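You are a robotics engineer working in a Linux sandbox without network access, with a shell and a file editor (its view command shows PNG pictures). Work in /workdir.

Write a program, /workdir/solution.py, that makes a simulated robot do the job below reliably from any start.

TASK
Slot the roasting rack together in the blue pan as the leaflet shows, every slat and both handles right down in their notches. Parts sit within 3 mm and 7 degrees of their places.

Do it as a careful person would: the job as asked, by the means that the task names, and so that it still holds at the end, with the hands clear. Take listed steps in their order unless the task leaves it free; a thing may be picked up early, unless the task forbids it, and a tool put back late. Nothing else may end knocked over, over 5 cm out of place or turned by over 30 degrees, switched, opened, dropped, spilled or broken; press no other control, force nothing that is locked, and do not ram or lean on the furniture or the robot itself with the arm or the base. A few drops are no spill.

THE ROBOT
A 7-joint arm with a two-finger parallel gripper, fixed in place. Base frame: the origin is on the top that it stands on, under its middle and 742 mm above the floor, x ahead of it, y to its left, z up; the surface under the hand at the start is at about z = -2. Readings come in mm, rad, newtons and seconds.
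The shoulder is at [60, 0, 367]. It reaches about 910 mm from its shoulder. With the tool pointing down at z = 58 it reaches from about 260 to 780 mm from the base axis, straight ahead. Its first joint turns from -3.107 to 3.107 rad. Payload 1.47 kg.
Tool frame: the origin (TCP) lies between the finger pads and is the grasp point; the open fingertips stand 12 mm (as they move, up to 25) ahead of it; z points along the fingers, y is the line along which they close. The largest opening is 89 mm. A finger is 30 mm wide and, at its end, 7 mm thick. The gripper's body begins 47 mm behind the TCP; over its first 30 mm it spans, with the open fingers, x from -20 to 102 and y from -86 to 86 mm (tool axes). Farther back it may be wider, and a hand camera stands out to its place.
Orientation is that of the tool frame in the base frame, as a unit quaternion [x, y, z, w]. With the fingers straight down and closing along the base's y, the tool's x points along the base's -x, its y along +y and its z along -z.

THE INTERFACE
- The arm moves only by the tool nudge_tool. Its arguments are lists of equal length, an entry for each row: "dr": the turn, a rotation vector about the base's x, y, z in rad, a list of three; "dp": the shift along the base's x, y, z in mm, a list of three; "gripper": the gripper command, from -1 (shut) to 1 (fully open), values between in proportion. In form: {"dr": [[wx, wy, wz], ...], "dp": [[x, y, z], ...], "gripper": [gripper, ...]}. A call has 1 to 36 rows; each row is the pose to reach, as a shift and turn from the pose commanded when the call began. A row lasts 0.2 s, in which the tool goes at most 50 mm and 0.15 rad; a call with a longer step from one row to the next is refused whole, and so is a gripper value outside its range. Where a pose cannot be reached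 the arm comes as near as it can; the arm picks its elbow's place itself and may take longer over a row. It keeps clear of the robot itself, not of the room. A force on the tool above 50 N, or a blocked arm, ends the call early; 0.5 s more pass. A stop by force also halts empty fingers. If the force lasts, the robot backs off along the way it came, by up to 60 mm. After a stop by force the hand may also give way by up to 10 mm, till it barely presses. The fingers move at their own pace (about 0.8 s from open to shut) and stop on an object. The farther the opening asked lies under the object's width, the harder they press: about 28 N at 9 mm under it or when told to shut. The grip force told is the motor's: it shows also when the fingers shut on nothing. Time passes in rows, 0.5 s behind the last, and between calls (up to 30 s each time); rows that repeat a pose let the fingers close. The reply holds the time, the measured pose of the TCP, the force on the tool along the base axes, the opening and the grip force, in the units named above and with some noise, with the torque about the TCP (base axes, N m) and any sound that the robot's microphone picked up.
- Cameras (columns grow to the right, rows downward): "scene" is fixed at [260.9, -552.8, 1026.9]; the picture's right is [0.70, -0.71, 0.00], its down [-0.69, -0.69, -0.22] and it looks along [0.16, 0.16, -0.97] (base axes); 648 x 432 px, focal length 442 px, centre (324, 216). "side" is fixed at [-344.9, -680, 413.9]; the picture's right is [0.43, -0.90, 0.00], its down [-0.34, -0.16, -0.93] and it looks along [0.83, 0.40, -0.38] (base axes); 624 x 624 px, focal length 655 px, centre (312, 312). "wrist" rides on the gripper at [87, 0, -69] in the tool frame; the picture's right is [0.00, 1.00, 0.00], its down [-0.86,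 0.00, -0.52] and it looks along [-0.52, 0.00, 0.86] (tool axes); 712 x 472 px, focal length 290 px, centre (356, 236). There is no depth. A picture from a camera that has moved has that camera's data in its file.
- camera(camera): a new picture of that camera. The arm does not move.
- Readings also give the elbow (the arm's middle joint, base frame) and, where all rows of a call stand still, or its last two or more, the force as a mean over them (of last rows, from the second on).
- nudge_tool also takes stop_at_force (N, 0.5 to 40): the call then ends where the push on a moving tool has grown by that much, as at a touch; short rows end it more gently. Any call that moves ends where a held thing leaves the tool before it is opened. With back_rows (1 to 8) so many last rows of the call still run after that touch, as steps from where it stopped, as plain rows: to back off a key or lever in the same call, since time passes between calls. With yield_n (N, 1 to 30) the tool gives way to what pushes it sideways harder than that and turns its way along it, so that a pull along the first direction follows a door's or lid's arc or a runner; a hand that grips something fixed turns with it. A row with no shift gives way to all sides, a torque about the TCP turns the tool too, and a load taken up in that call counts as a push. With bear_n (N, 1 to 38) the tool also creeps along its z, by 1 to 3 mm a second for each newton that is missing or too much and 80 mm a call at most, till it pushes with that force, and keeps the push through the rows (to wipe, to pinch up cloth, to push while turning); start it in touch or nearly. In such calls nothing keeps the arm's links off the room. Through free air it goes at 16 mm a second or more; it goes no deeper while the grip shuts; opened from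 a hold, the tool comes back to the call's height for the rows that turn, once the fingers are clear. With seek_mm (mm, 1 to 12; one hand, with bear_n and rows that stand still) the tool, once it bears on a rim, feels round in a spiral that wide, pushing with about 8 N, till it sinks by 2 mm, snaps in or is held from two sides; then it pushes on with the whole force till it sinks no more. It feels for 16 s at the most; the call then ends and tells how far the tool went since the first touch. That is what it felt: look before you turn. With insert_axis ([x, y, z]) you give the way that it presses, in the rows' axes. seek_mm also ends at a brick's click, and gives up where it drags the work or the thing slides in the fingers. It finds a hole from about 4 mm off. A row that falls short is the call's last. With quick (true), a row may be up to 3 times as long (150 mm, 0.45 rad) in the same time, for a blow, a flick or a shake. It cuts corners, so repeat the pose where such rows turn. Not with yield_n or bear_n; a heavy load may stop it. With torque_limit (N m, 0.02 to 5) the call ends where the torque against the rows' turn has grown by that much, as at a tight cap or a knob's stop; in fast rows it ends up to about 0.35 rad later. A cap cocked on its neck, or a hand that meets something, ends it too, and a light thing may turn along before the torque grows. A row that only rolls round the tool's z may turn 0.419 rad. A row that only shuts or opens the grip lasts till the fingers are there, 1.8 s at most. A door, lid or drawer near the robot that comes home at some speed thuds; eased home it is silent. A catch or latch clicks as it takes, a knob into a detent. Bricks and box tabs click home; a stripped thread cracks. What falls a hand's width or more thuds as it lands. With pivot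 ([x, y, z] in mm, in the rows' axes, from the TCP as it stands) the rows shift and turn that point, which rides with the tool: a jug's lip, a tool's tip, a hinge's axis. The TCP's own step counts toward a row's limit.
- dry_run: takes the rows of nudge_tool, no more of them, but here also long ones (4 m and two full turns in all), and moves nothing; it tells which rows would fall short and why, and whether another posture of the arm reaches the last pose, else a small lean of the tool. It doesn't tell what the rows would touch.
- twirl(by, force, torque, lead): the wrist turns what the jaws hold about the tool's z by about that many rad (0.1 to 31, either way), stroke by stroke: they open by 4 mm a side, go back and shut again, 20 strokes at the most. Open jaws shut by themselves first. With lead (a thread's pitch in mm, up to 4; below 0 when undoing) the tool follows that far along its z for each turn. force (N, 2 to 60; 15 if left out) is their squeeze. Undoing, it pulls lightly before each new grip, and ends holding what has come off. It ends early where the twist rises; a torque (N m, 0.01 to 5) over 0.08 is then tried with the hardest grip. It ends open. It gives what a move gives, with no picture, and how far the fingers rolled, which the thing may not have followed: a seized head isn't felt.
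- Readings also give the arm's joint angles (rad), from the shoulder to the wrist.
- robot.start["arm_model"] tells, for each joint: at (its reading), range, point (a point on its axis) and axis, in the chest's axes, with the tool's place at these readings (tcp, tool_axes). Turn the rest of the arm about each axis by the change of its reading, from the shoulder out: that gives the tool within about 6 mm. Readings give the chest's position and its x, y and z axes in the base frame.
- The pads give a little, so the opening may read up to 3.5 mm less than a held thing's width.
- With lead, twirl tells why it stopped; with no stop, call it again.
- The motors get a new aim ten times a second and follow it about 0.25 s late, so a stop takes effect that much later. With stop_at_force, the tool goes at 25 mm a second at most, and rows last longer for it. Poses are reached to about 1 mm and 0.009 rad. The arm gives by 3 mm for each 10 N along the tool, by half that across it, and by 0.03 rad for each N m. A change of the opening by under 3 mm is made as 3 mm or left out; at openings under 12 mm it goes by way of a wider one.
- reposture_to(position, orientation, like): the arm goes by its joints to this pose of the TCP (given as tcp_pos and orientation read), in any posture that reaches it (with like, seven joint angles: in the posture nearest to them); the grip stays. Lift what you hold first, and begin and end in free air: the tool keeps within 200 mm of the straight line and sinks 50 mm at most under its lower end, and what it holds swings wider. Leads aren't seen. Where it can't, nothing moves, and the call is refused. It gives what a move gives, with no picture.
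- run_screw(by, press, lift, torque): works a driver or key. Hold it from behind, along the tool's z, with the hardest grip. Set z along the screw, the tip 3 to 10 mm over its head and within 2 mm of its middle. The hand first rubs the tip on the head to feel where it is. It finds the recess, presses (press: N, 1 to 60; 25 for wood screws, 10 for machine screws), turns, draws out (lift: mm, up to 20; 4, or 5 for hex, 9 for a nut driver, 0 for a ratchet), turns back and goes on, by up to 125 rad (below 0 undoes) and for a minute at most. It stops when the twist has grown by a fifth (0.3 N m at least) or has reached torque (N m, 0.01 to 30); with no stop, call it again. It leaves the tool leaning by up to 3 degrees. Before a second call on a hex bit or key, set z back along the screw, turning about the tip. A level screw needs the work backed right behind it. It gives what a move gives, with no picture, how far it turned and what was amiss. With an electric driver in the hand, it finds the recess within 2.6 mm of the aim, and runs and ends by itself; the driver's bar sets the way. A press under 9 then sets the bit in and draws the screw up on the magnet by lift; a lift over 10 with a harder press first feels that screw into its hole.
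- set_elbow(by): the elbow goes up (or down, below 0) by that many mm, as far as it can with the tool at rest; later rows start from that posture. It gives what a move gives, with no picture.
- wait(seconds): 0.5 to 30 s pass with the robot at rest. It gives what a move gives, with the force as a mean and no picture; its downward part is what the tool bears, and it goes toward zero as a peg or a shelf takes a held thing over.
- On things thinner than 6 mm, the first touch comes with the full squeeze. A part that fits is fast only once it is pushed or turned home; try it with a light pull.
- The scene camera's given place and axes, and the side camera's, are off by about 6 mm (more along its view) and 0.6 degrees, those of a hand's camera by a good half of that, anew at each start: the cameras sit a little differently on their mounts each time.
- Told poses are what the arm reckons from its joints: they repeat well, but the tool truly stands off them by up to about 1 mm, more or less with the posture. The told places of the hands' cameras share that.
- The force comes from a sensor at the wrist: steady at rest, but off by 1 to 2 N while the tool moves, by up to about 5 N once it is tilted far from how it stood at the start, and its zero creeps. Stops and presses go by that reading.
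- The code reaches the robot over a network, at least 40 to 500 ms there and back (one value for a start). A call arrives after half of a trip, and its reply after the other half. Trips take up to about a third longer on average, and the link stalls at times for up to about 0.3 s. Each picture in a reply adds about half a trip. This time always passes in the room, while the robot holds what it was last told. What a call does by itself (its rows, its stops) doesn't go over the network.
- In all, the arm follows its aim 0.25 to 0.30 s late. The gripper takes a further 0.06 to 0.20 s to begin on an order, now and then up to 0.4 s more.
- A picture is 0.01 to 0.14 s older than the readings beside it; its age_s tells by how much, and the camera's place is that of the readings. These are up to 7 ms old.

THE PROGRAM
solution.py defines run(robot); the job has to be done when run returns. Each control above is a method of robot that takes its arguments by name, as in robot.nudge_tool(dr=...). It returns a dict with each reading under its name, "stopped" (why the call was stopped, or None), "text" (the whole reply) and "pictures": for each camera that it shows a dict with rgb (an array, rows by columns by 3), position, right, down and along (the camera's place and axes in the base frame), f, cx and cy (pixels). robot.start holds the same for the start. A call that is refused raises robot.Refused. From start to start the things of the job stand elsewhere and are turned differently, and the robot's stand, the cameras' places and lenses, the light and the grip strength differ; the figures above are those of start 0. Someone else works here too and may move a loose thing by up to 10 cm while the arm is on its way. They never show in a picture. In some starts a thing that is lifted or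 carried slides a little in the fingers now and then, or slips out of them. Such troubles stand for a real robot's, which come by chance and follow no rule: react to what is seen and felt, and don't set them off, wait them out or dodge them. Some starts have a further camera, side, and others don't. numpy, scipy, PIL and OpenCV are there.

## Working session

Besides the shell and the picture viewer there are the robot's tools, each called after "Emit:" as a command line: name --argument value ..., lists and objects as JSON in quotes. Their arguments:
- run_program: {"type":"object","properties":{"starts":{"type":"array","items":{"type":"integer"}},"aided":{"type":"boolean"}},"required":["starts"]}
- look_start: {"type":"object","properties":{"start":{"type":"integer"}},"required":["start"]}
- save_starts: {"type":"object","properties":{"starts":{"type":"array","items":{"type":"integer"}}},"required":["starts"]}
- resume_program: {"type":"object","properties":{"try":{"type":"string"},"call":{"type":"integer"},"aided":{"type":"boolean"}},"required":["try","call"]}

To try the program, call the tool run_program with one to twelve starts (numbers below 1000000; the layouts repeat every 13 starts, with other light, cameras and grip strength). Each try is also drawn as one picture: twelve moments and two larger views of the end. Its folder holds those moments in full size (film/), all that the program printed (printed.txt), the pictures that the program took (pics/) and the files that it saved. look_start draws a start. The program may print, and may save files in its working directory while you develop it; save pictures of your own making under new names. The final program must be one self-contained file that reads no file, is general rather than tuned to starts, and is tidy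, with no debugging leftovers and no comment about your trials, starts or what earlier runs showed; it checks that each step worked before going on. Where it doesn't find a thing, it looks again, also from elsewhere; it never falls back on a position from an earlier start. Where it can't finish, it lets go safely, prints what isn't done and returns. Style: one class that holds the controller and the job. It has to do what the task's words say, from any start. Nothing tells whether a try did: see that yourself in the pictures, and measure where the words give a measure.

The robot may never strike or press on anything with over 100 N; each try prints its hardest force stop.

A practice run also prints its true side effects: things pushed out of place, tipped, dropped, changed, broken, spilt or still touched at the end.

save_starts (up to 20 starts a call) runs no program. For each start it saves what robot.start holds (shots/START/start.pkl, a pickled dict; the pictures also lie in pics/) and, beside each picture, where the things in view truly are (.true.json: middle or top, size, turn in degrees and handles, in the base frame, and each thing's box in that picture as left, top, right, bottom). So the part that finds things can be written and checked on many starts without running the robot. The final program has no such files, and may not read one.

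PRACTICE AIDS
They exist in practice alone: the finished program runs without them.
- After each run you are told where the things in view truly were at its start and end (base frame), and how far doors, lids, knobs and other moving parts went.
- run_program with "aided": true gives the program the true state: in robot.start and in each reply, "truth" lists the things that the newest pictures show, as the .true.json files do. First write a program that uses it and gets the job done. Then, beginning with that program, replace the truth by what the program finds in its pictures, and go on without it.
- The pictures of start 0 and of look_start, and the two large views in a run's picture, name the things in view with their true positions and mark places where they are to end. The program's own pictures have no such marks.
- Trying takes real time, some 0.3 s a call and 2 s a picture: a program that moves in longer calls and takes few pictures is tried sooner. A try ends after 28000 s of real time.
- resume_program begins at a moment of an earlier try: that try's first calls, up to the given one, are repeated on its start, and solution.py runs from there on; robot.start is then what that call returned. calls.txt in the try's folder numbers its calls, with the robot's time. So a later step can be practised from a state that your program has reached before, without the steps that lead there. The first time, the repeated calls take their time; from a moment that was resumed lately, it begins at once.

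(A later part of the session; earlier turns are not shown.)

```bash
cd /workdir && sed -n 1,520p sol.py
```

```text
"""Slots the roasting rack together in the blue pan, in the leaflet's order.

Lengths are in mm, angles in rad, forces in N. A pose on the table is (x, y, yaw) in the base
frame. The x axis of a part runs along it, that of a board along its slots, and that of the pan
along its long side, as the slats will. Heights count from the table or from a part's lower edge.
"""
from contextlib import suppress
from itertools import product
from types import SimpleNamespace

import cv2
import numpy as np
from scipy import ndimage
from scipy.optimize import least_squares
from scipy.spatial.transform import Rotation

UP = np.array([0.0, 0.0, 1.0])

# The arm and the hand.
SHOULDER = np.array([60.0, 0.0, 367.0])
WRIST_BACK, WRIST_ASIDE, WRIST_REACH = 246.7, 76.0, 640.0
NEAREST, EASY_REACH = 205.0, (235.0, 694.0)
EASY_TWIST, MAX_TWIST = 2.4, 2.95
STAND = (-135.0, 135.0, -145.0, 230.0)
MAX_OPENING, FINGERTIP = 89.0, 24.0
GIVE_ACROSS, GIVE_ALONG, GIVE_TURN = 0.15, 0.35, 0.03
CARRY_HEIGHT, SURVEY_HEIGHT, HEADROOM = 200.0, 345.0, 100.0

# The pan, the boards and the parts.
RIM_HALF, RIM_HEIGHT, PAN_FLOOR = (147.1, 124.6), 36.0, 4.0
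BOARD_TOP, BLOCK_AT, HOLDER_HALF, MAX_SLANT = 12.0, 60.0, 8.0, 0.5
PLATE_AT, NOTCH_PITCH, NOTCH_RISE, LOWEST_SEAT = 95.0, 24.0, 5.43, 28.0
BAR_HEIGHT, RED_HEIGHT, MAX_ROLL = 22.0, 58.0, 0.08
MAP_CELL = 4.0
MAP_AXIS = np.arange(-1150, 1151, MAP_CELL)

# half: half length; top: height of the upper edge at the middle and at the end; crown: where
# shut fingertips land on the middle; grip: height of the TCP; entry: depth of the joint;
# balance: height of the centre of mass; stations: how far off its middle it may be taken;
# probes: where it is pressed home (along, height).
PLATE = SimpleNamespace(name="plate", half=106.0, top=(42.0, 66.0), crown=45.4, grip=44.0,
                        thick=3.0, jaws=24.0, entry=19.0, balance=27.5, stations=(72, 92),
                        probes=[(0, 45.4)])
SLAT = SimpleNamespace(name="slat", half=114.0, top=(22.0, 22.0), crown=22.0, grip=29.0,
                       thick=3.0, jaws=19.0, entry=18.0, balance=11.0, stations=(25, 50, 75, 100),
                       probes=[(0, 22.0)])
HANDLE = SimpleNamespace(name="handle", half=114.0, top=(22.0, 22.0), crown=65.0, grip=58.0,
                         thick=14.0, jaws=34.0, entry=18.0, stations=(8, 15, 22),
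                         probes=[(-76, 22.0), (76, 22.0)])


class Unfinished(Exception):
    """A step could not be brought to a good end."""


class Astray(Unfinished):
    """A part is neither in the fingers nor where it belongs."""


def wrap(angle):
    return (angle + np.pi) % (2 * np.pi) - np.pi


def heading(yaw):
    return np.array([np.cos(yaw), np.sin(yaw), 0.0])


def turn(vector):
    return Rotation.from_rotvec(vector).as_matrix()


def turn_between(old, new):
    return Rotation.from_matrix(new @ old.T).as_rotvec()


def upright(yaw):
    """The tool pointing down, with its x axis (the camera's side) along yaw."""
    ahead = heading(yaw)
    return np.column_stack([ahead, np.cross(-UP, ahead), -UP])


def bearing(point):
    return np.arctan2(point[1] - SHOULDER[1], point[0] - SHOULDER[0])


def radius(points):
    return np.linalg.norm(np.asarray(points)[..., :2] - SHOULDER[:2], axis=-1)


def within(point, near, far):
    """The point, moved along its bearing into the given ring round the shoulder."""
    flat = SHOULDER + heading(bearing(point)) * np.clip(radius(point), near, far)
    return np.array([flat[0], flat[1], point[2]])


def farthest(height):
    """How far from the shoulder the upright tool easily goes at that height."""
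    return WRIST_ASIDE - 10 + np.sqrt(WRIST_REACH ** 2 - (height + WRIST_BACK - SHOULDER[2]) ** 2)


def lean_and_twist(point, rot):
    """Splits an orientation into its lean from upright and the roll that the wrist needs."""
    axis = np.cross(-UP, rot[:, 2])
    sine = np.linalg.norm(axis)
    lean = axis * np.arctan2(sine, -rot[2, 2]) / max(sine, 1e-9)
    ahead = turn(-lean) @ rot[:, 0]
    return lean, wrap(bearing(point) - np.arctan2(ahead[1], ahead[0]))


def reachable(point, rot, twist=EASY_TWIST):
    wrist = point - WRIST_BACK * rot[:, 2] - SHOULDER
    along = wrist @ rot[:, 2]
    across = np.linalg.norm(wrist - along * rot[:, 2])
    return (np.hypot(across - WRIST_ASIDE, along) <= WRIST_REACH
            and np.hypot(*wrist[:2]) >= NEAREST and abs(lean_and_twist(point, rot)[1]) <= twist)


def strain(point, rot):
    """How unwelcome a pose is to the wrist; infinite where the arm cannot take it."""
    if not reachable(point, rot, MAX_TWIST):
        return np.inf
    twist = abs(lean_and_twist(point, rot)[1])
    return 2 * twist + 40 * max(0, twist - EASY_TWIST)


def fingertip(opening):
    """How far the fingertips stand ahead of the TCP; they swing on an arc."""
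    return FINGERTIP - 54.3 + np.sqrt(55.0 ** 2 - (opening / 2 - 9.0) ** 2)


def clearance(point, rot, opening, obstacles):
    """How far the hand, and the space between its fingers, keeps off the given points."""
    x, y, z = ((obstacles - point) @ rot).T
    back = fingertip(opening) - z
    width = opening / 2 + np.interp(back, (5.5, 6.5, 45, 58, 75), (7, 14.5, 14.5, 29, 45))
    fingers = np.max([np.abs(x) - 16, np.abs(y) - width, -back], axis=0)
    body = np.max([np.abs(x - 31) - 71, np.abs(y) - 30, z + 47], axis=0)
    return np.minimum(fingers, body).min(initial=99.0)


def placed(pose, points):
    """Points given in a thing's own frame, in the frame in which it has that pose."""
    return np.asarray(points, float) @ turn(UP * pose[2]).T + [pose[0], pose[1], 0.0]


def shifted(pose, change):
    """A pose moved and turned in its own frame."""
    return np.array([*placed(pose, [change[0], change[1], 0.0])[:2], pose[2] + change[2]])


def pose_along(point, ahead):
    return np.array([point[0], point[1], np.arctan2(ahead[1], ahead[0])])


def relative(pose, points):
    """The inverse of placed."""
    return (np.asarray(points, float) - [pose[0], pose[1], 0.0]) @ turn(UP * pose[2])


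def outline(half, count, corner=0.0):
    """Points along the four sides of a rectangle, and the outward normals there."""
    points, normals = [], []
    for axis in (0, 1):
        run = np.linspace(-1, 1, count) * (half[1 - axis] - corner)
        for side in (-1, 1):
            normal = np.eye(3)[axis] * side
            points.append(normal * half[axis] + np.outer(run, np.eye(3)[1 - axis]))
            normals.append(np.tile(normal, (count, 1)))
    return np.vstack(points), np.vstack(normals)


def gap_between(thing, other, shift):
    """The clearance of two things once the first is shifted; below zero where they overlap."""
    gap = -np.inf
    for yaw in np.add.outer([thing.pose[2], other.pose[2]], [0, np.pi / 2]).ravel():
        extent = sum(np.abs(heading(yaw - t.pose[2])[:2]) @ t.half for t in (thing, other))
        apart = (thing.pose[:2] + shift - other.pose[:2]) @ heading(yaw)[:2]
        gap = np.maximum(gap, np.abs(apart) - extent)
    return gap


def grid(xs, ys, z):
    """Points indexed [x, y]; z is one height, or one for each x."""
    x, y = np.meshgrid(xs, ys, indexing="ij")
    return np.stack([x, y, np.zeros_like(x) + np.reshape(z, (-1, 1))], axis=-1)


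def profile(kind, xs):
    """The heights of a part's lower and upper edge at places along it."""
    xs = np.abs(xs)
    upper = np.interp(xs, (0, kind.half), kind.top)
    if kind is not PLATE:
        return np.where(np.abs(xs - PLATE_AT) < 2.3, 8.0, 0.0), upper
    notch = np.round(xs / NOTCH_PITCH)
    notched = np.abs(xs - notch * NOTCH_PITCH) < 2.3
    return np.zeros_like(xs), np.where(notched, 32 + notch * NOTCH_RISE, upper)


def skin(kind, step):
    """A part's surface in patches: their places, their normals as long as their areas, and
    whether they are dull rather than mirroring."""
    xs = np.arange(step / 2 - kind.half, kind.half, step)
    lower, upper = profile(kind, xs)
    rows = int(kind.top[0] / min(step, 7.0))
    patches = []
    for side in (-1, 1):
        patches += [(xs, side * 1.5, lower + share * (upper - lower),
                     0, side * step * (upper - lower) / rows, kind is PLATE)
                    for share in (np.arange(rows) + 0.5) / rows]
        patches += [(xs, side * 0.75, lower, -1.5 * step, 0, True),
                    (xs, side * 0.75, upper, 1.5 * step, 0, True)]
        if kind is HANDLE:
            red, post = xs[np.abs(xs) < 38], np.arange(BAR_HEIGHT + step / 2, RED_HEIGHT, step)
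            for aside in (-5.25, -1.75, 1.75, 5.25):
                patches += [(red, aside, RED_HEIGHT, side * 3.5 * step, 0, True),
                            (red, 0, RED_HEIGHT + aside, 0, side * 3.5 * step, True)]
            patches += [(x, 0, post, 0, side * 5 * step, True) for x in (-50, 50)]
    x, y, z, up, out, dull = np.hstack([np.broadcast_arrays(*patch) for patch in patches])
    return np.column_stack([x, y, z]), np.column_stack([0 * x, out, up]), dull


def contour(kind, step):
    """Points all round a part's middle plane, and the outward normals there."""
    xs = np.linspace(-kind.half, kind.half, 2000)
    lower, upper = profile(kind, xs)
    x, z = np.r_[xs, xs[::-1], xs[0]], np.r_[lower, upper[::-1], lower[0]]
    run = np.r_[0, np.cumsum(np.hypot(np.diff(x), np.diff(z)))]
    stations = np.arange(0, run[-1], step)
    points = np.column_stack([np.interp(stations, run, values) for values in (x, 0 * x, z)])
    return points, np.cross([0, 1, 0], np.gradient(points, step, axis=0))


def axes_of(picture):
    axes = np.column_stack([picture["right"], picture["down"], picture["along"]])
    return Rotation.from_matrix(axes).as_matrix()


def peak(values):
    """The index of the largest value, with its fraction."""
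    i = int(np.argmax(values))
    if i in (0, len(values) - 1):
        return float(i)
    before, top, after = values[i - 1:i + 2]
    return i + 0.5 * (before - after) / min(before - 2 * top + after, -1e-9)


class RackBuilder:
    """The controller and the job."""

    def __init__(self, robot):
        self.robot = robot
        self.reading = robot.start
        self.aim, self.aim_rot = self.tool()
        self.jaws = MAX_OPENING
        self.table = 0.0
        picture = robot.start["pictures"]["wrist"]
        self.camera_place = (picture["position"] - self.aim) @ self.aim_rot
        self.camera_axes = self.aim_rot.T @ axes_of(picture)
        self.mount = np.zeros(6)
        self.pan = SimpleNamespace(name="pan", half=RIM_HALF, pose=None, slid=np.zeros(3),
                                   slots=[])
        self.slat_board = self.new_board("slat board", 117.5, 31.0, 8.0, [SLAT] * 7)
        self.plate_board = self.new_board("plate board", 110.0, 50.0, 12.0,
                                          [HANDLE, HANDLE, PLATE, PLATE])
        self.things = [self.pan, self.slat_board, self.plate_board]
        self.seats = self.leaflet()
        self.surveys = []
        self.room_map = None
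        self.held = None
        self.off_grip = np.zeros(3)
        self.loose = []
        self.dice = np.random.default_rng(0)

    @staticmethod
    def new_board(name, half_width, pitch, block_height, kinds):
        slots = [SimpleNamespace(y=pitch * (i - (len(kinds) - 1) / 2), kind=kind)
                 for i, kind in enumerate(kinds)]
        return SimpleNamespace(name=name, half=(130.0, half_width), pose=None, slid=np.zeros(3),
                               slots=slots, block_height=block_height)

    @staticmethod
    def leaflet():
        """The parts' places in the pan: plates, slats from the middle outward, handles."""
        seats = [SimpleNamespace(kind=PLATE, at=np.array([side * PLATE_AT, 0, PAN_FLOOR]),
                                 yaw=np.pi / 2, done=False) for side in (1, -1)]
        for notch in (0, 1, -1, 2, -2, 3, -3, 4, -4):
            at = np.array([0, notch * NOTCH_PITCH, LOWEST_SEAT + abs(notch) * NOTCH_RISE])
            seats.append(SimpleNamespace(kind=HANDLE if abs(notch) == 4 else SLAT, at=at,
                                         yaw=0.0, done=False))
        return seats

    def note(self, *words):  # DEV
        pass  # DEV

    # ---------------------------------------------------------------- moving

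    def tool(self):
        return (np.array(self.reading["tcp_pos"], float),
                Rotation.from_quat(self.reading["orientation"]).as_matrix())

    def world(self, pose, points):
        return placed(pose, points) + UP * self.table

    def follow(self, path, **options):
        """Sends poses as rows and keeps track of the commanded pose. True if it was stopped."""
        for first in range(0, len(path), 36):
            rows = path[first:first + 36]
            self.reading = self.robot.nudge_tool(
                dp=[(point - self.aim).tolist() for point, _ in rows],
                dr=[turn_between(self.aim_rot, rot).tolist() for _, rot in rows],
                gripper=[2 * self.jaws / MAX_OPENING - 1] * len(rows), **options)
            if self.held and ("left the tool" in (self.reading["stopped"] or "")
                              or not self.grips(self.held.thick, MAX_OPENING)):
                self.aim, self.aim_rot = self.tool()
                name = self.held.name
                self.forget_hold()
                raise Astray("a %s slipped out of the fingers" % name)
            if not self.reading["stopped"]:
                self.aim, self.aim_rot = rows[-1]
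                continue
            way = rows[-1][0] - self.aim
            if options and way @ way > 0.01:
                share = (self.tool()[0] - self.aim) @ way / (way @ way)
                self.aim = self.aim + share * way
                self.aim_rot = turn(np.clip(share, 0, 1)
                                    * turn_between(self.aim_rot, rows[-1][1])) @ self.aim_rot
            else:
                self.aim, self.aim_rot = self.tool()
            return True
        return False

    def move(self, point, rot=None, step=40.0, dwell=0, **options):
        """A straight move, by step mm a row. True if it was stopped."""
        rot = self.aim_rot if rot is None else rot
        way, spin = point - self.aim, turn_between(self.aim_rot, rot)
        count = int(max(np.linalg.norm(way) / step, np.linalg.norm(spin) / 0.13)) + 1
        shares = list(np.arange(1, count + 1) / count) + [1.0] * dwell
        return self.follow([(self.aim + s * way, turn(s * spin) @ self.aim_rot) for s in shares],
                           **options)

    def travel(self, point, rot, height=CARRY_HEIGHT):
        """Up, across and down to a pose in free air, the wrist rolling within its range."""
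        level = max(self.table + height, point[2])
        far = farthest(level)
        start = within([*self.aim[:2], max(level, self.aim[2])], NEAREST, far)
        end = within([*point[:2], level], NEAREST, far)
        lean0, twist0 = lean_and_twist(self.aim, self.aim_rot)
        lean1, twist1 = lean_and_twist(point, rot)
        twist0 += 2 * np.pi * round((self.reading["joint angles"][6] - twist0) / (2 * np.pi))
        shares = np.linspace(0, 1, 200)
        fine = [(self.aim + s * (start - self.aim), self.aim_rot) for s in shares]
        for s in shares:
            spot = within(start + s * (end - start), min(300.0, *radius([start, end])), far)
            yaw = bearing(spot) - twist0 - s * (twist1 - twist0)
            fine.append((spot, turn(lean0 + s * (lean1 - lean0)) @ upright(yaw)))
        fine += [(end + s * (point - end), rot) for s in shares]
        path = fine[:1]
        for here, ahead in zip(fine, fine[1:]):
            if (np.linalg.norm(ahead[0] - path[-1][0]) > 45
                    or np.trace(ahead[1] @ path[-1][1].T) < 1 + 2 * np.cos(0.14)):
                path.append(here)
        if self.follow(path[1:] + [(point, rot)] * 2):
            raise Unfinished("the arm was stopped on its way: " + self.reading["stopped"])
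        if self.off_aim() > 1:
            self.unwind(point, rot)
        spot, spot_rot = self.tool()
        self.aim = self.aim + 0.3 * (spot - self.aim)
        self.aim_rot = turn(0.3 * turn_between(self.aim_rot, spot_rot)) @ self.aim_rot

    def off_aim(self):
        """How far the tool is from the commanded pose; 1 is more than free air explains."""
        point, rot = self.tool()
        return max(np.linalg.norm(point - self.aim) / 5,
                   np.linalg.norm(turn_between(rot, self.aim_rot)) / 0.03)

    def unwind(self, point, rot):
        """Takes the pose with the elbow up and the wrist in the middle of its range."""
        like = [bearing(point), 0.2, 0.0, 2.0, 0.0, 1.0, lean_and_twist(point, rot)[1]]
        self.note('unwind', self.reading['joint angles'], self.off_aim())  # DEV
        try:
            self.reading = self.robot.reposture_to(
                position=point.tolist(), like=[float(angle) for angle in like],
                orientation=Rotation.from_matrix(rot).as_quat().tolist())
        except self.robot.Refused:
            if self.off_aim() > 1:
                raise Unfinished("the arm cannot reach a place that it needs") from None
            return
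        self.aim, self.aim_rot = self.tool()

    def set_jaws(self, opening):
        self.jaws = opening
        self.move(self.aim, dwell=1)

    def load(self):
        """The force and the torque on the tool at rest."""
        self.move(self.aim, dwell=1)
        return np.array([*self.reading["ft_force"], *self.reading["torque"]])

    def grips(self, thickness, excess=3.0):
        return max(1.8, thickness - 3.5) < self.reading["opening"] < thickness + excess

    def forget_hold(self):
        """Notes where the held part leaves the hand."""
        ahead = self.aim_rot[:, 0]
        self.loose[-1] = pose_along(self.aim - self.off_grip[0] * ahead, ahead)
        self.held, self.off_grip = None, np.zeros(3)

    def lower_to(self, height, force, step=2.0):
        """Goes down till it really presses on something, and tells how far above it ended."""
        free = self.reading["ft_force"][2]
        for _ in range(6):
            before = self.tool()[0][2]
            stopped = self.move(np.array([*self.aim[:2], height]), step=step,
                                stop_at_force=force)
            if (not stopped or before - self.tool()[0][2] < 0.5
                    or self.reading["ft_force"][2] - free > force / 2):
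                break
        return self.tool()[0][2] - height

    # ---------------------------------------------------------------- seeing

    def look(self, camera="wrist"):
        return self.view_of(self.robot.camera(camera=camera)["pictures"][camera], camera)

    def view_of(self, picture, camera):
        """A picture with its camera, the colour cues, and the hand blanked out."""
        rgb = np.asarray(picture["rgb"], np.float32)
        red, green, blue = np.moveaxis(cv2.GaussianBlur(rgb, (0, 0), 0.8) + 6, 2, 0)
        view = SimpleNamespace(
            on_hand=camera == "wrist", place=np.array(picture["position"], float),
            axes=axes_of(picture), focal=picture["f"],
            centre=np.array([picture["cx"], picture["cy"]]) - 0.5,
            rgb=rgb.copy(), warm=(red - blue) / (red + blue), light=np.log(red + green + blue),
            yellow=0.6 * np.log(green / blue) - np.log(red / green))
        if view.on_hand:
            rot = view.axes @ self.camera_axes.T
            view.tool = view.place - rot @ self.camera_place, rot
            hidden = self.hand_mask(view)
            for cue in (view.rgb, view.warm, view.light, view.yellow):
                cue[hidden] = np.nan
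        return view

    def hand_mask(self, view):
        point, rot = view.tool
        inner = self.reading["opening"] / 2
        finger = ((-1, 27), (10, 27), (20, -16), (20, -22), (-1, -16))
        link = ((3, -15), (20, -20), (45, -35), (58, -52), (3, -52))
        solids = [[(x, side * (inner + y), z) for x in (-16, 18) for y, z in section]
                  for section in (finger, link) for side in (-1, 1)]
        solids.append([(x, y, z) for x, z in ((22, -45), (40, -75)) for y in (-90, 90)])
        return self.cover(view, [point + np.array(solid) @ rot.T for solid in solids])

    def camera_pose(self, view, mount=None):
        if not view.on_hand:
            return view.place, view.axes
        mount = self.mount if mount is None else mount
        return view.place + view.axes @ mount[:3], view.axes @ turn(mount[3:])

    def camera_ahead(self):
        """How far along the tool's x axis the hand camera sits."""
        return self.camera_place[0] + self.camera_axes[0] @ self.mount[:3]

    def project(self, view, points, mount=None):
        place, axes = self.camera_pose(view, mount)
        seen = (points - place) @ axes
        return seen[..., :2] / np.maximum(seen[..., 2:], 1.0) * view.focal + view.centre

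    def sample(self, view, cue, points):
        """A cue at a 2-D array of points in space; NaN where the picture doesn't show them."""
        pixels = np.clip(self.project(view, points), -9, 9999).astype(np.float32)
        return cv2.remap(getattr(view, cue), pixels, None, cv2.INTER_LINEAR,
                         borderMode=cv2.BORDER_CONSTANT, borderValue=(np.nan,) * 3)

    def pattern(self, thing, slack):
        """What a thing looks like: (cue, contrast, a, b), the cue being higher at a than at b."""
        if thing is self.pan:
            points, normals = outline(thing.half, 8, corner=25)
            return [("warm", 0.3, p + n * reach + UP * 26, p - n * reach + UP * 26)
                    for p, n in zip(points, normals) for reach in (8, 18)]
        points, normals = outline(thing.half, 7, corner=10)
        pairs = [("yellow", 0.07, p - n * reach + UP * 10, p + n * reach + UP * 10)
                 for p, n in zip(points, normals) for reach in (slack + 1, slack + 6)]
        for slot in thing.slots:
            foot = np.array([0.0, slot.y, BOARD_TOP])
            for side in (-1, 1):
                if slot.kind is PLATE:
                    pairs += [("light", 0.6, foot + [side * 120, 0, 0], foot + [side * x, 0, 26])
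                              for x in (15, 35, 55, 75, 90, 98)]
                elif slot.kind:
                    stations = (-106, -80, 80, 106) + ((-30, 30) if slot.kind is SLAT else ())
                    pairs += [("warm", 0.15, foot + [x, side * 10, BAR_HEIGHT],
                               foot + [x, 0, BAR_HEIGHT]) for x in stations]
                if slot.kind is HANDLE:
                    red = foot + UP * RED_HEIGHT
                    pairs += [("yellow", 0.4, red + [x, side * 16, 0], red + [x, side * 3, 0])
                              for x in np.linspace(-32, 32, 9)]
                    pairs += [("yellow", 0.4, red + [side * 48, y, 0], red + [side * 32, y, 0])
                              for y in (-3, 0, 3)]
        return pairs

    def match(self, thing, views, centre, span, yaws, cell):
        """The pose near centre at which the views show most of the thing's pattern, and the
        share of the pattern that agrees there."""
        pairs = self.pattern(thing, cell)
        steps, border = int(span / cell), int(215 / cell)
        size = 2 * steps + 1
        axis = np.arange(-steps - border, steps + border + 1) * cell
        ends = np.array([pair[2:] for pair in pairs])
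        scores = np.zeros((len(yaws), size, size), np.float32)
        for view in views:
            planes = {(cue, z): self.sample(view, cue, grid(centre[0] + axis, centre[1] + axis,
                                                            self.table + z))
                      for cue, z in {(p[0], end[2]) for p in pairs for end in p[2:]}}
            for score, yaw in zip(scores, yaws):
                cells = np.round(placed((0, 0, yaw), ends)[..., :2] / cell).astype(int) + border
                for (cue, contrast, a, b), ((ax, ay), (bx, by)) in zip(pairs, cells):
                    vote = (planes[cue, a[2]][ax:ax + size, ay:ay + size]
                            - planes[cue, b[2]][bx:bx + size, by:by + size]) / contrast
                    score += np.clip(cv2.patchNaNs(vote, 0), -1, 1)
        k, i, j = np.unravel_index(np.argmax(ndimage.gaussian_filter(scores, 0.7)), scores.shape)
```

```bash
cd /workdir && sed -n 520,960p sol.py
```

```text
        k, i, j = np.unravel_index(np.argmax(ndimage.gaussian_filter(scores, 0.7)), scores.shape)
        pose = np.array([centre[0] + (i - steps) * cell, centre[1] + (j - steps) * cell, yaws[k]])
        shown = sum(np.isfinite(self.sample(view, "warm", self.world(pose, ends))).all(1).sum()
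                    for view in views)
        return pose, scores[k, i, j] / max(shown, 0.4 * len(pairs))

    def find(self, thing, views, centre, span, yaws):
        """A wide search and a fine one; the thing's pose is updated if it is really there."""
        pose, _ = self.match(thing, views, centre, span, yaws, 8.0 if thing is self.pan else 4.0)
        pose, share = self.match(thing, views, pose, 9, pose[2] + np.arange(-6, 7) * 0.01, 1.0)
        self.note('find', thing.name, pose, share)  # DEV
        if share > 0.55:
            thing.pose = pose
        return share > 0.55

    def find_again(self, thing, *views):
        return self.find(thing, views, thing.pose, 130, thing.pose[2] + np.arange(-12, 13) * 0.05)

    def vantage(self, thing, aside, height):
        """A pose with the camera just inside one edge of a thing, looking back over it."""
        quarters = range(0, 4, 1 if thing is self.pan else 2)
        quarter = max(quarters,
                      key=lambda q: np.cos(thing.pose[2] + q * np.pi / 2 - bearing(thing.pose)))
        yaw = thing.pose[2] + quarter * np.pi / 2
        point = self.world([*thing.pose[:2], yaw],
                           [thing.half[quarter % 2] - 12 - self.camera_ahead(), aside, height])
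        return within(point, EASY_REACH[0], farthest(point[2])), upright(yaw)

    def inspect(self, thing, first_height=CARRY_HEIGHT):
        """Looks at a thing from above, and from other places if it isn't found at once."""
        for aside, height in ((0, first_height), (0, SURVEY_HEIGHT), (90, 300.0), (-90, 300.0)):
            self.travel(*self.vantage(thing, aside, height))
            view = self.look()
            if self.find_again(thing, view) and (thing is not self.pan or self.fit_rim([view])):
                return view
        raise Unfinished("the %s is not to be found" % thing.name)

    def rim_edges(self, view, reach):
        """Where the rim meets what lies behind it: rim points, pixels, normals in the picture."""
        local, normals = outline(RIM_HALF, 30, corner=28)
        local += UP * RIM_HEIGHT
        eye = relative(self.pan.pose, self.camera_pose(view)[0])
        offsets = np.arange(-reach - 3, reach + 3.1, 0.25)
        lines = self.world(self.pan.pose, local[:, None] + offsets[:, None] * normals[:, None])
        colours = self.sample(view, "rgb", lines)
        warmth = colours[..., 0] - colours[..., 2]
        rises = ndimage.gaussian_filter1d(warmth, 3, axis=1, order=1, mode="nearest")
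        found = []
        for point, normal, profile, rise in zip(local, normals, warmth, rises):
            if (eye - point) @ normal > -2 or np.isfinite(rise).mean() < 0.8:
                continue
            at = peak(np.nan_to_num(rise))
            if not 8 < at < len(offsets) - 9 or not profile[int(at) + 8] - profile[int(at) - 8] > 15:
                continue
            edge = point + normal * (offsets[0] + 0.25 * at)
            ends = self.project(view, self.world(self.pan.pose, [edge, edge + np.cross(UP, normal)]))
            run = (ends[1] - ends[0]) / np.linalg.norm(ends[1] - ends[0])
            found.append([*point, *ends[0], run[1], -run[0]])
        return np.reshape(found, (-1, 7))

    def fit_rim(self, views, reaches=(14, 5, 2), calibrate=False, touched=None):
        """Fits the pan's pose to its rim. With calibrate, the hand camera's mount and the
        table's height are fitted too; touched is that height as the fingers felt it."""
        before = self.pan.pose, self.table, self.mount
        state = np.array([*self.pan.pose, self.table, *self.mount])
        prior = np.array([*self.pan.pose, self.table if touched is None else touched, *[0] * 6])
        spread = np.array([30, 30, 0.3, 1.0, 20, 20, 20, 0.04, 0.04, 0.04])
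        if calibrate:
            spread[3] = 40 if touched is None else 0.05
        free = 10 if calibrate else 4

        def misses(values):
            full = np.concatenate([values, state[free:]])
            rows = [((self.project(view, placed(full, e[:, :3]) + UP * full[3], full[4:])
                      - e[:, 3:5]) * e[:, 5:]).sum(1) for view, e in zip(views, edges)]
            return np.concatenate(rows + [((full - prior) / spread)[:free]])

        for reach in reaches:
            edges = [self.rim_edges(view, reach) for view in views]
            fit = least_squares(misses, state[:free], loss="cauchy", f_scale=0.15 * reach,
                                x_scale=spread[:free])
            state[:free] = fit.x
            self.pan.pose = state[:3].copy()
            if calibrate:
                self.table, self.mount = state[3], state[4:].copy()
        agreeing = np.vstack(edges)[np.abs(fit.fun[:-free]) < 0.7]
        counts = [np.isclose(np.abs(agreeing[:, axis]), RIM_HALF[axis]).sum() for axis in (0, 1)]
        self.note('rim', state[:free], counts, len(fit.fun) - free, np.median(np.abs(fit.fun)))  # DEV
        if min(counts) < 4 + 4 * len(views) or len(agreeing) < 0.6 * (len(fit.fun) - free):
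            self.pan.pose, self.table, self.mount = before
            return False
        return True

    def trace(self, view, kind, pose, foot):
        """Finds an upright part near that pose by its steel edge against the wood. Tells how
        much farther its end is, how far it is to the left and how much it is turned."""
        xs = np.arange(-kind.half + 8, kind.half + 40, 0.5)
        xs = xs[np.abs(xs) > (72 if kind is HANDLE else 0)]
        ys = np.arange(-13, 13.1, 0.25)
        tops = foot + np.interp(np.abs(xs), (0, kind.half), kind.top)
        warmth = self.sample(view, "warm", self.world(pose, grid(xs, ys, tops)))
        wood = np.nanpercentile(warmth, 70)
        steel = np.clip(1.6 * (wood - warmth) / max(wood, 0.15) - 0.3, 0, 1)
        band = ndimage.uniform_filter1d(np.nan_to_num(steel), 13, axis=1)
        shifts, slopes = np.arange(-6, 6.01, 0.1), np.arange(-25, 26) * 0.001
        across = (shifts[:, None, None] + slopes[:, None] * xs - ys[0]) * 4
        along = np.broadcast_to(np.arange(len(xs)), across.shape)
        votes = ndimage.map_coordinates(ndimage.gaussian_filter1d(band, 2, axis=1),
                                        [along, across], order=1)
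        i, j = np.unravel_index(np.argmax(votes.mean(2) - 20 * slopes ** 2), votes.shape[:2])
        line, left, right = (ndimage.map_coordinates(band, [along[i, j], across[i, j] + aside], order=1)
                             for aside in (0, 20, -20))
        near = (xs > 72) & (xs < kind.half - 20)
        level = np.median(line[near])
        end = xs[np.argmax(np.cumsum((line - 0.45 * level) * (xs > 72)))] + 0.25
        self.note('trace', end - kind.half, shifts[i], np.degrees(slopes[j]), level, np.median(left[near]), np.median(right[near]))  # DEV
        if level < 0.3 + np.median(np.maximum(left, right)[near]):
            return None
        return np.array([end - kind.half, shifts[i], slopes[j]])

    def red_offset(self, view, pose, foot):
        """How far a handle's red grip is to the left of that pose. None if no red shows."""
        ys = np.arange(-20, 20.1, 0.25)
        points = self.world(pose, grid(np.arange(-10.0, 32.0, 2.0), ys, foot + RED_HEIGHT))
        redness = np.nan_to_num(self.sample(view, "rgb", points) @ [1.0, -2.15, 0.6], nan=-255)
        red = redness > np.mean(np.percentile(redness, (40, 85), axis=1), axis=0)[:, None]
        surely = (red & (self.sample(view, "yellow", points) < -0.45)).sum(1) * 0.25 > 7
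        rows = red[surely & (np.abs(red.sum(1) * 0.25 - HANDLE.thick) < 3)]
        if len(rows) < 5:
            return None
        return np.median(rows @ ys / rows.sum(1))

    def map_table(self):
        """Maps how far each spot is from whatever is neither open table nor part of the job."""
        points = grid(MAP_AXIS, MAP_AXIS, self.table)
        free = np.zeros(points.shape[:2], bool)
        for view in self.surveys:
            warmth = np.nan_to_num(self.sample(view, "warm", points))
            free |= warmth > max(0.12, 0.6 * np.nanpercentile(view.warm, 90))
        for thing in self.things:
            free |= (np.abs(relative(thing.pose, points)[..., :2]) < np.add(thing.half, 14)).all(2)
        free = ndimage.binary_closing(ndimage.binary_opening(free), iterations=5)
        x, y = points[..., 0], points[..., 1]
        free &= ~((x > STAND[0]) & (x < STAND[1]) & (y > STAND[2]) & (y < STAND[3]))
        cells = ndimage.distance_transform_edt(free) - ndimage.distance_transform_edt(~free)
        self.room_map = ndimage.gaussian_filter(cells * MAP_CELL, 1.0)

    def room(self, points):
        cells = (np.moveaxis(points[..., :2], -1, 0) - MAP_AXIS[0]) / MAP_CELL
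        return ndimage.map_coordinates(self.room_map, cells, order=1, mode="nearest")

    # ---------------------------------------------------------------- getting to know the table

    def survey(self):
        """Finds the pan and the boards, the table's height and the hand camera's mount."""
        self.jaws = 0.0
        self.move(np.array([*self.aim[:2], max(self.aim[2], SURVEY_HEIGHT)]), dwell=4)
        self.discover([self.pan], SHOULDER, 850, [self.look("scene"), self.look()])
        for _ in range(3):
            if self.calibrate():
                break
        else:
            raise Unfinished("the pan's rim cannot be made out")
        self.surveys.append(self.look("scene"))
        self.discover(self.things[1:], self.pan.pose, 480, self.surveys[1:3], self.surveys[-1:])
        self.surveys += [self.inspect(board, 280.0) for board in self.things[1:]]
        self.map_table()

    def discover(self, things, centre, span, *view_sets):
        """Searches the given views, and then new ones from all round, for unlocated things."""
        def more_views():
            yield from view_sets
            for angle in sorted((-1.5, -0.9, -0.3, 0.3, 0.9, 1.5),
                                key=lambda a: abs(a - bearing(self.aim) + 0.4)):
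                point = SHOULDER * [1, 1, 0] + heading(angle) * 520 + UP * (SURVEY_HEIGHT + 30)
                self.travel(point, upright(angle))
                yield [self.look("scene")]
                yield [self.look()]

        for views in more_views():
            for thing in things:
                if thing.pose is None:
                    full_turn = 2 * np.pi if thing is self.plate_board else np.pi
                    self.find(thing, views, centre, span, np.arange(0, full_turn, 0.06))
            missing = [thing.name for thing in things if thing.pose is None]
            if not missing:
                return
        raise Unfinished("not found: " + ", ".join(missing))

    def calibrate(self):
        """Sees the pan from three sides and touches its floor. False if that doesn't agree."""
        yaw = bearing(self.pan.pose)
        point = within([*self.pan.pose[:2], SURVEY_HEIGHT], 300.0, 660.0)
        twist = lean_and_twist(self.aim, self.aim_rot)[1]
        self.travel(point, upright(yaw - 0.7 * twist))
        self.unwind(point, upright(yaw))
        views = [self.look()]
        if not self.find_again(self.pan, views[0]):
            self.pan.pose = None
            self.discover([self.pan], SHOULDER, 850, views)
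            return False
        for side in (yaw + np.pi / 2, yaw - np.pi / 2):
            point = self.world([*self.pan.pose[:2], side], [70, 0, CARRY_HEIGHT])
            self.travel(within(point, *EASY_REACH), upright(side))
            views.append(self.look())
        self.surveys = views
        if not self.fit_rim(views, (22, 12, 5, 2), calibrate=True):
            return False
        floor = within(self.world(self.pan.pose, [0, 0, PAN_FLOOR + FINGERTIP]), *EASY_REACH)
        self.travel(floor + UP * 75, self.aim_rot)
        self.move(floor + UP * 16, step=5, stop_at_force=8)
        touched = self.table + self.lower_to(floor[2] - 20, 4) - 20
        self.move(floor + UP * 100)
        self.note('touched', touched, self.table)  # DEV
        return (abs(touched - self.table) < 18
                and self.fit_rim(views, (4, 2), calibrate=True, touched=touched))

    # ---------------------------------------------------------------- sliding things into reach

    def work_points(self, thing):
        """Where the hand still has to go on a thing, in the thing's frame."""
        if thing is self.pan:
            points = [seat.at for seat in self.seats if not seat.done]
        else:
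            points = [(0, slot.y, 0) for slot in thing.slots if slot.kind]
        return np.reshape(points, (-1, 3))

    def out_of_reach(self, thing, shifts=(0.0, 0.0)):
        """By how much the work on a thing lies outside easy reach after each of the shifts."""
        points = placed(thing.pose, self.work_points(thing))[:, :2]
        spread = radius(np.asarray(shifts)[..., None, :] + points)
        return np.maximum(EASY_REACH[0] - spread, spread - EASY_REACH[1]).max(-1, initial=0)

    def shift_costs(self, thing, shifts):
        """How bad each shift is: long, not into reach, or close to something on its way."""
        rim = placed(thing.pose, outline(thing.half, 21)[0])[:, :2]
        wanted = np.minimum(self.room(rim), 20)
        crowding = np.max([(wanted - self.room(rim + share * shifts[:, None])).max(1)
                           for share in np.linspace(0, 1, 7)], axis=0)
        return (0.1 * np.linalg.norm(shifts, axis=1) + 0.1 * crowding ** 2
                + 0.1 * self.out_of_reach(thing, shifts) ** 2)

    def plan_shifts(self):
        """Short shifts over open table that bring all work into easy reach, one for each thing."""
        steps = np.arange(-270, 271, 5.0)
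        pan_shifts = grid(steps[::2], steps[::2], 0.0)[..., :2].reshape(-1, 1, 2)
        total, choices = self.shift_costs(self.pan, pan_shifts[:, 0]), [pan_shifts[:, 0]]
        for board in self.things[1:]:
            local = np.vstack([np.outer(steps, [slant, 1, 0])
                               for slant in np.linspace(-MAX_SLANT, MAX_SLANT, 7)])
            shifts = placed((0, 0, board.pose[2]), local)[:, :2]
            ends = shifts - pan_shifts
            gaps = [np.minimum.reduce([gap_between(board, self.pan, first + share * (ends - first))
                                       for share in (0, 0.5, 1)])
                    for first in (shifts, -pan_shifts)]
            crowding = np.maximum(0, min(16, gap_between(board, self.pan, 0)) - np.maximum(*gaps))
            costs = self.shift_costs(board, shifts) + 0.2 * crowding ** 2 + 0.4 * abs(local[:, 0])
            total += costs.min(1)
            choices.append(shifts[costs.argmin(1)])
        self.note('plan cost', total.min())  # DEV
        return [choice[total.argmin()] for choice in choices]

    def bring_into_reach(self):
        for _ in range(3):
            if max(self.out_of_reach(thing) for thing in self.things) < 12:
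                return
            shifts = self.plan_shifts()
            self.note('plan', shifts)  # DEV
            self.rearrange([(thing, thing.pose + [*shift, 0])
                            for thing, shift in zip(self.things, shifts)], 7.0)

    def rearrange(self, goals, tolerance):
        """Slides things to their goals, always that one first which has the most room."""
        def room_at_goal(entry):
            thing, goal = entry
            return min(gap_between(thing, other, (goal - thing.pose)[:2])
                       for other in self.things if other is not thing)

        while goals:
            goals = sorted(goals, key=room_at_goal)
            thing, goal = goals.pop()
            if np.linalg.norm(self.way_to(thing, goal)[:2]) > tolerance:
                self.inspect(thing)
            for _ in range(4):
                before, change = thing.pose, self.way_to(thing, goal)
                if np.linalg.norm(change[:2]) <= tolerance or not self.slide(thing, change):
                    break
                self.inspect(thing)
                thing.slid = thing.slid + thing.pose - before

    @staticmethod
    def way_to(thing, goal):
        """The change of pose toward a goal. A board that is held by one of its parts only goes
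        across its slots, for the part would slide along them."""
        along, across, _ = relative(thing.pose, goal)
        if any(slot.kind for slot in thing.slots):
            along = np.clip(along, -MAX_SLANT * abs(across), MAX_SLANT * abs(across))
        return placed((0, 0, thing.pose[2]), [along, across, wrap(goal[2] - thing.pose[2])])

    def holds_on(self, thing):
        """Places to take a thing by: (point between the pads, its depth along the tool, the
        tool's yaw, thickness, opening, the tool's axis to lean about, reluctance)."""
        holds = []
        if thing is self.pan:
            slats_in = self.seats[2].done
            for side in (-1, 1):
                holds.append(([side * 143.5, 0, 20], FINGERTIP, np.pi / 2, 4.0, 22.0, None, 0))
                if not slats_in:
                    holds.append(([0, side * 121.0, 20], FINGERTIP, 0.0, 4.0, 22.0, None, 0))
            if slats_in:
                holds.append(([0, 0, LOWEST_SEAT + 10], FINGERTIP, 0.0, 3.0, 14.0, None, 45))
            return holds
        for slot in thing.slots:
            if slot.kind is HANDLE:
                holds.append(([0, slot.y, BOARD_TOP + RED_HEIGHT], 10.0, 0.0, 14.0, 36.0, 0, 40))
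            elif slot.kind:
                holds.append(([0, slot.y, BOARD_TOP + slot.kind.grip], 0.0, 0.0, 3.0,
                              slot.kind.jaws, None, 0))
        if not holds:
            holds = [([side * BLOCK_AT, slot.y, BOARD_TOP + 2], FINGERTIP, np.pi / 2, 14.0, 34.0,
                      1, 0) for slot in thing.slots for side in (-1, 1)]
        return holds

    def clear_of_rack(self, point, rot):
        """Whether the camera and the back of the hand keep off the rack in the pan."""
        bulges = np.array([(x, y, z) for x, z in ((102, -47), (60, -47), (-40, -77), (-75, -77))
                           for y in (-20, 20)])
        spots = relative(self.pan.pose, point + bulges @ rot.T - UP * self.table)
        return not (np.abs(spots) < [125, 115, 125]).all(1).any()

    def plan_slide(self, thing, change):
        """The hold that gets most of a change of pose done, with the least leverage."""
        length = np.linalg.norm(change[:2])
        way = change * [1, 1, 0] / length
        poses = []
        for share in np.linspace(0, 1, int(length / 4) + 2):
            if any(gap_between(thing, other, share * change[:2])
                   < min(2, gap_between(thing, other, 0)) - 4
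                   for other in self.things if other is not thing):
                break
            poses.append(thing.pose + share * change)
        plans = []
        for spot, depth, yaw, thick, jaws, hinge, reluctance in self.holds_on(thing):
            lever = placed((0, 0, thing.pose[2]), spot)
            effort = reluctance + abs(np.cross(way, lever)[2]) - 0.1 * way @ lever
            leans = [0.0] if hinge is None else np.arange(-7, 8) * 0.075
            for flip, lean in product((0, np.pi), leans):
                tilt = turn(np.eye(3)[hinge or 0] * lean)
                raised = np.add(spot, UP * 15 * abs(np.sin(lean)) * (hinge == 1))
                path = []
                for pose in poses:
                    rot = upright(pose[2] + yaw + flip) @ tilt
                    point = self.world(pose, raised) - depth * rot[:, 2]
                    if not (reachable(point, rot) and (hinge != 1 or self.clear_of_rack(point, rot))):
                        break
                    path.append((point, rot))
                if len(path) > 1:
                    cost = (20 * (len(poses) - len(path)) + effort + 250 * abs(lean)
                            + 8 * abs(lean_and_twist(*path[0])[1]))
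                    plans.append(SimpleNamespace(cost=cost, start=path[0], end=path[-1], jaws=jaws,
                                                 thick=thick, pose=poses[len(path) - 1]))
        return min(plans, key=lambda plan: plan.cost, default=None)

    def slide(self, thing, change):
        """Takes hold of a thing and slides it over the table. False if there is no way to."""
        plan = self.plan_slide(thing, change)
        if plan is None:
            return False
        point, rot = plan.start
        self.note('slide', thing.name, point, plan.end[0], lean_and_twist(point, rot), plan.thick)  # DEV
        self.jaws = plan.jaws
        self.travel(point - 55 * rot[:, 2], rot)
        self.move(point - 30 * rot[:, 2], rot)
        if not self.move(point, step=5, stop_at_force=8):
            self.set_jaws(0.0)
            self.note('hold', self.reading['opening'], self.reading['ft_force'])  # DEV
            if self.grips(plan.thick):
                end, end_rot = plan.end
                beyond = 4 * (end - point) / np.linalg.norm(end - point)
                press = -3.0 * UP * any(slot.kind for slot in thing.slots)
                self.move(point + press)
                if not self.move(end + beyond + press, end_rot, step=5, stop_at_force=35):
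                    thing.pose = plan.pose
                self.note('slid', self.reading['opening'], self.reading['ft_force'], self.reading['torque'], self.tool()[0] - end)  # DEV
                self.move(np.array([*self.tool()[0][:2], point[2]]) - beyond / 4)
                self.note('relaxed', self.reading['ft_force'], self.tool()[0] - end)  # DEV
            self.set_jaws(plan.jaws)
        self.move(self.aim - 55 * self.aim_rot[:, 2], step=20)
        return True

    # ---------------------------------------------------------------- handling the parts

    def grip_pose(self, kind, pose, foot):
        """The tool's pose on an upright part whose lower edge is at that height."""
        return self.world(pose, self.off_grip + UP * (foot + kind.grip)), upright(pose[2])

    def facing(self, kind, pose, foot):
        """The part's pose, turned end for end if the arm can take it better that way."""
        def effort(choice):
            point, rot = self.grip_pose(kind, choice, foot)
            strain = max(0, radius(point) - EASY_REACH[1] - 15) / 5
            return 10 * (not reachable(point, rot)) + strain + abs(lean_and_twist(point, rot)[1])

        return min((pose, pose + [0, 0, np.pi]), key=effort)

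    def slot_pose(self, board, slot, kind):
        middle = placed(board.pose, [0, slot.y, 0])
        return self.facing(kind, np.array([*middle[:2], board.pose[2]]), BOARD_TOP)

    def seat_pose(self, seat):
        middle = placed(self.pan.pose, seat.at)
        return self.facing(seat.kind, np.array([*middle[:2], self.pan.pose[2] + seat.yaw]),
                           seat.at[2])

    def sight_part(self, board, slot):
        """Hovers over a part on its board till the picture shows it right under the hand."""
        kind = slot.kind
        for _ in range(5):
            self.bring_into_reach()
            expected = self.slot_pose(board, slot, kind)
            point, rot = self.grip_pose(kind, expected, BOARD_TOP)
            if not reachable(point, rot):
                raise Unfinished("a %s is out of reach" % kind.name)
            self.jaws = kind.jaws
            self.travel(point + UP * 65 + (kind.half + 5 - self.camera_ahead()) * rot[:, 0], rot)
            view = self.look()
            if not self.find_again(board, view):
                self.inspect(board)
                continue
            pose = self.slot_pose(board, slot, kind)
            if np.linalg.norm((pose - expected)[:2]) > 5 or abs(wrap(pose[2] - expected[2])) > 0.05:
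                continue
            change = self.trace(view, kind, pose, BOARD_TOP)
            if change is None:
                self.inspect(board)
                continue
            pose = shifted(pose, change)
            if kind is HANDLE:
                lean = (self.red_offset(view, pose, BOARD_TOP) or 0.0) / (RED_HEIGHT - BAR_HEIGHT)
                self.note('lean', np.degrees(lean))  # DEV
                pose = shifted(pose, [0, -16 * lean, 0])
```

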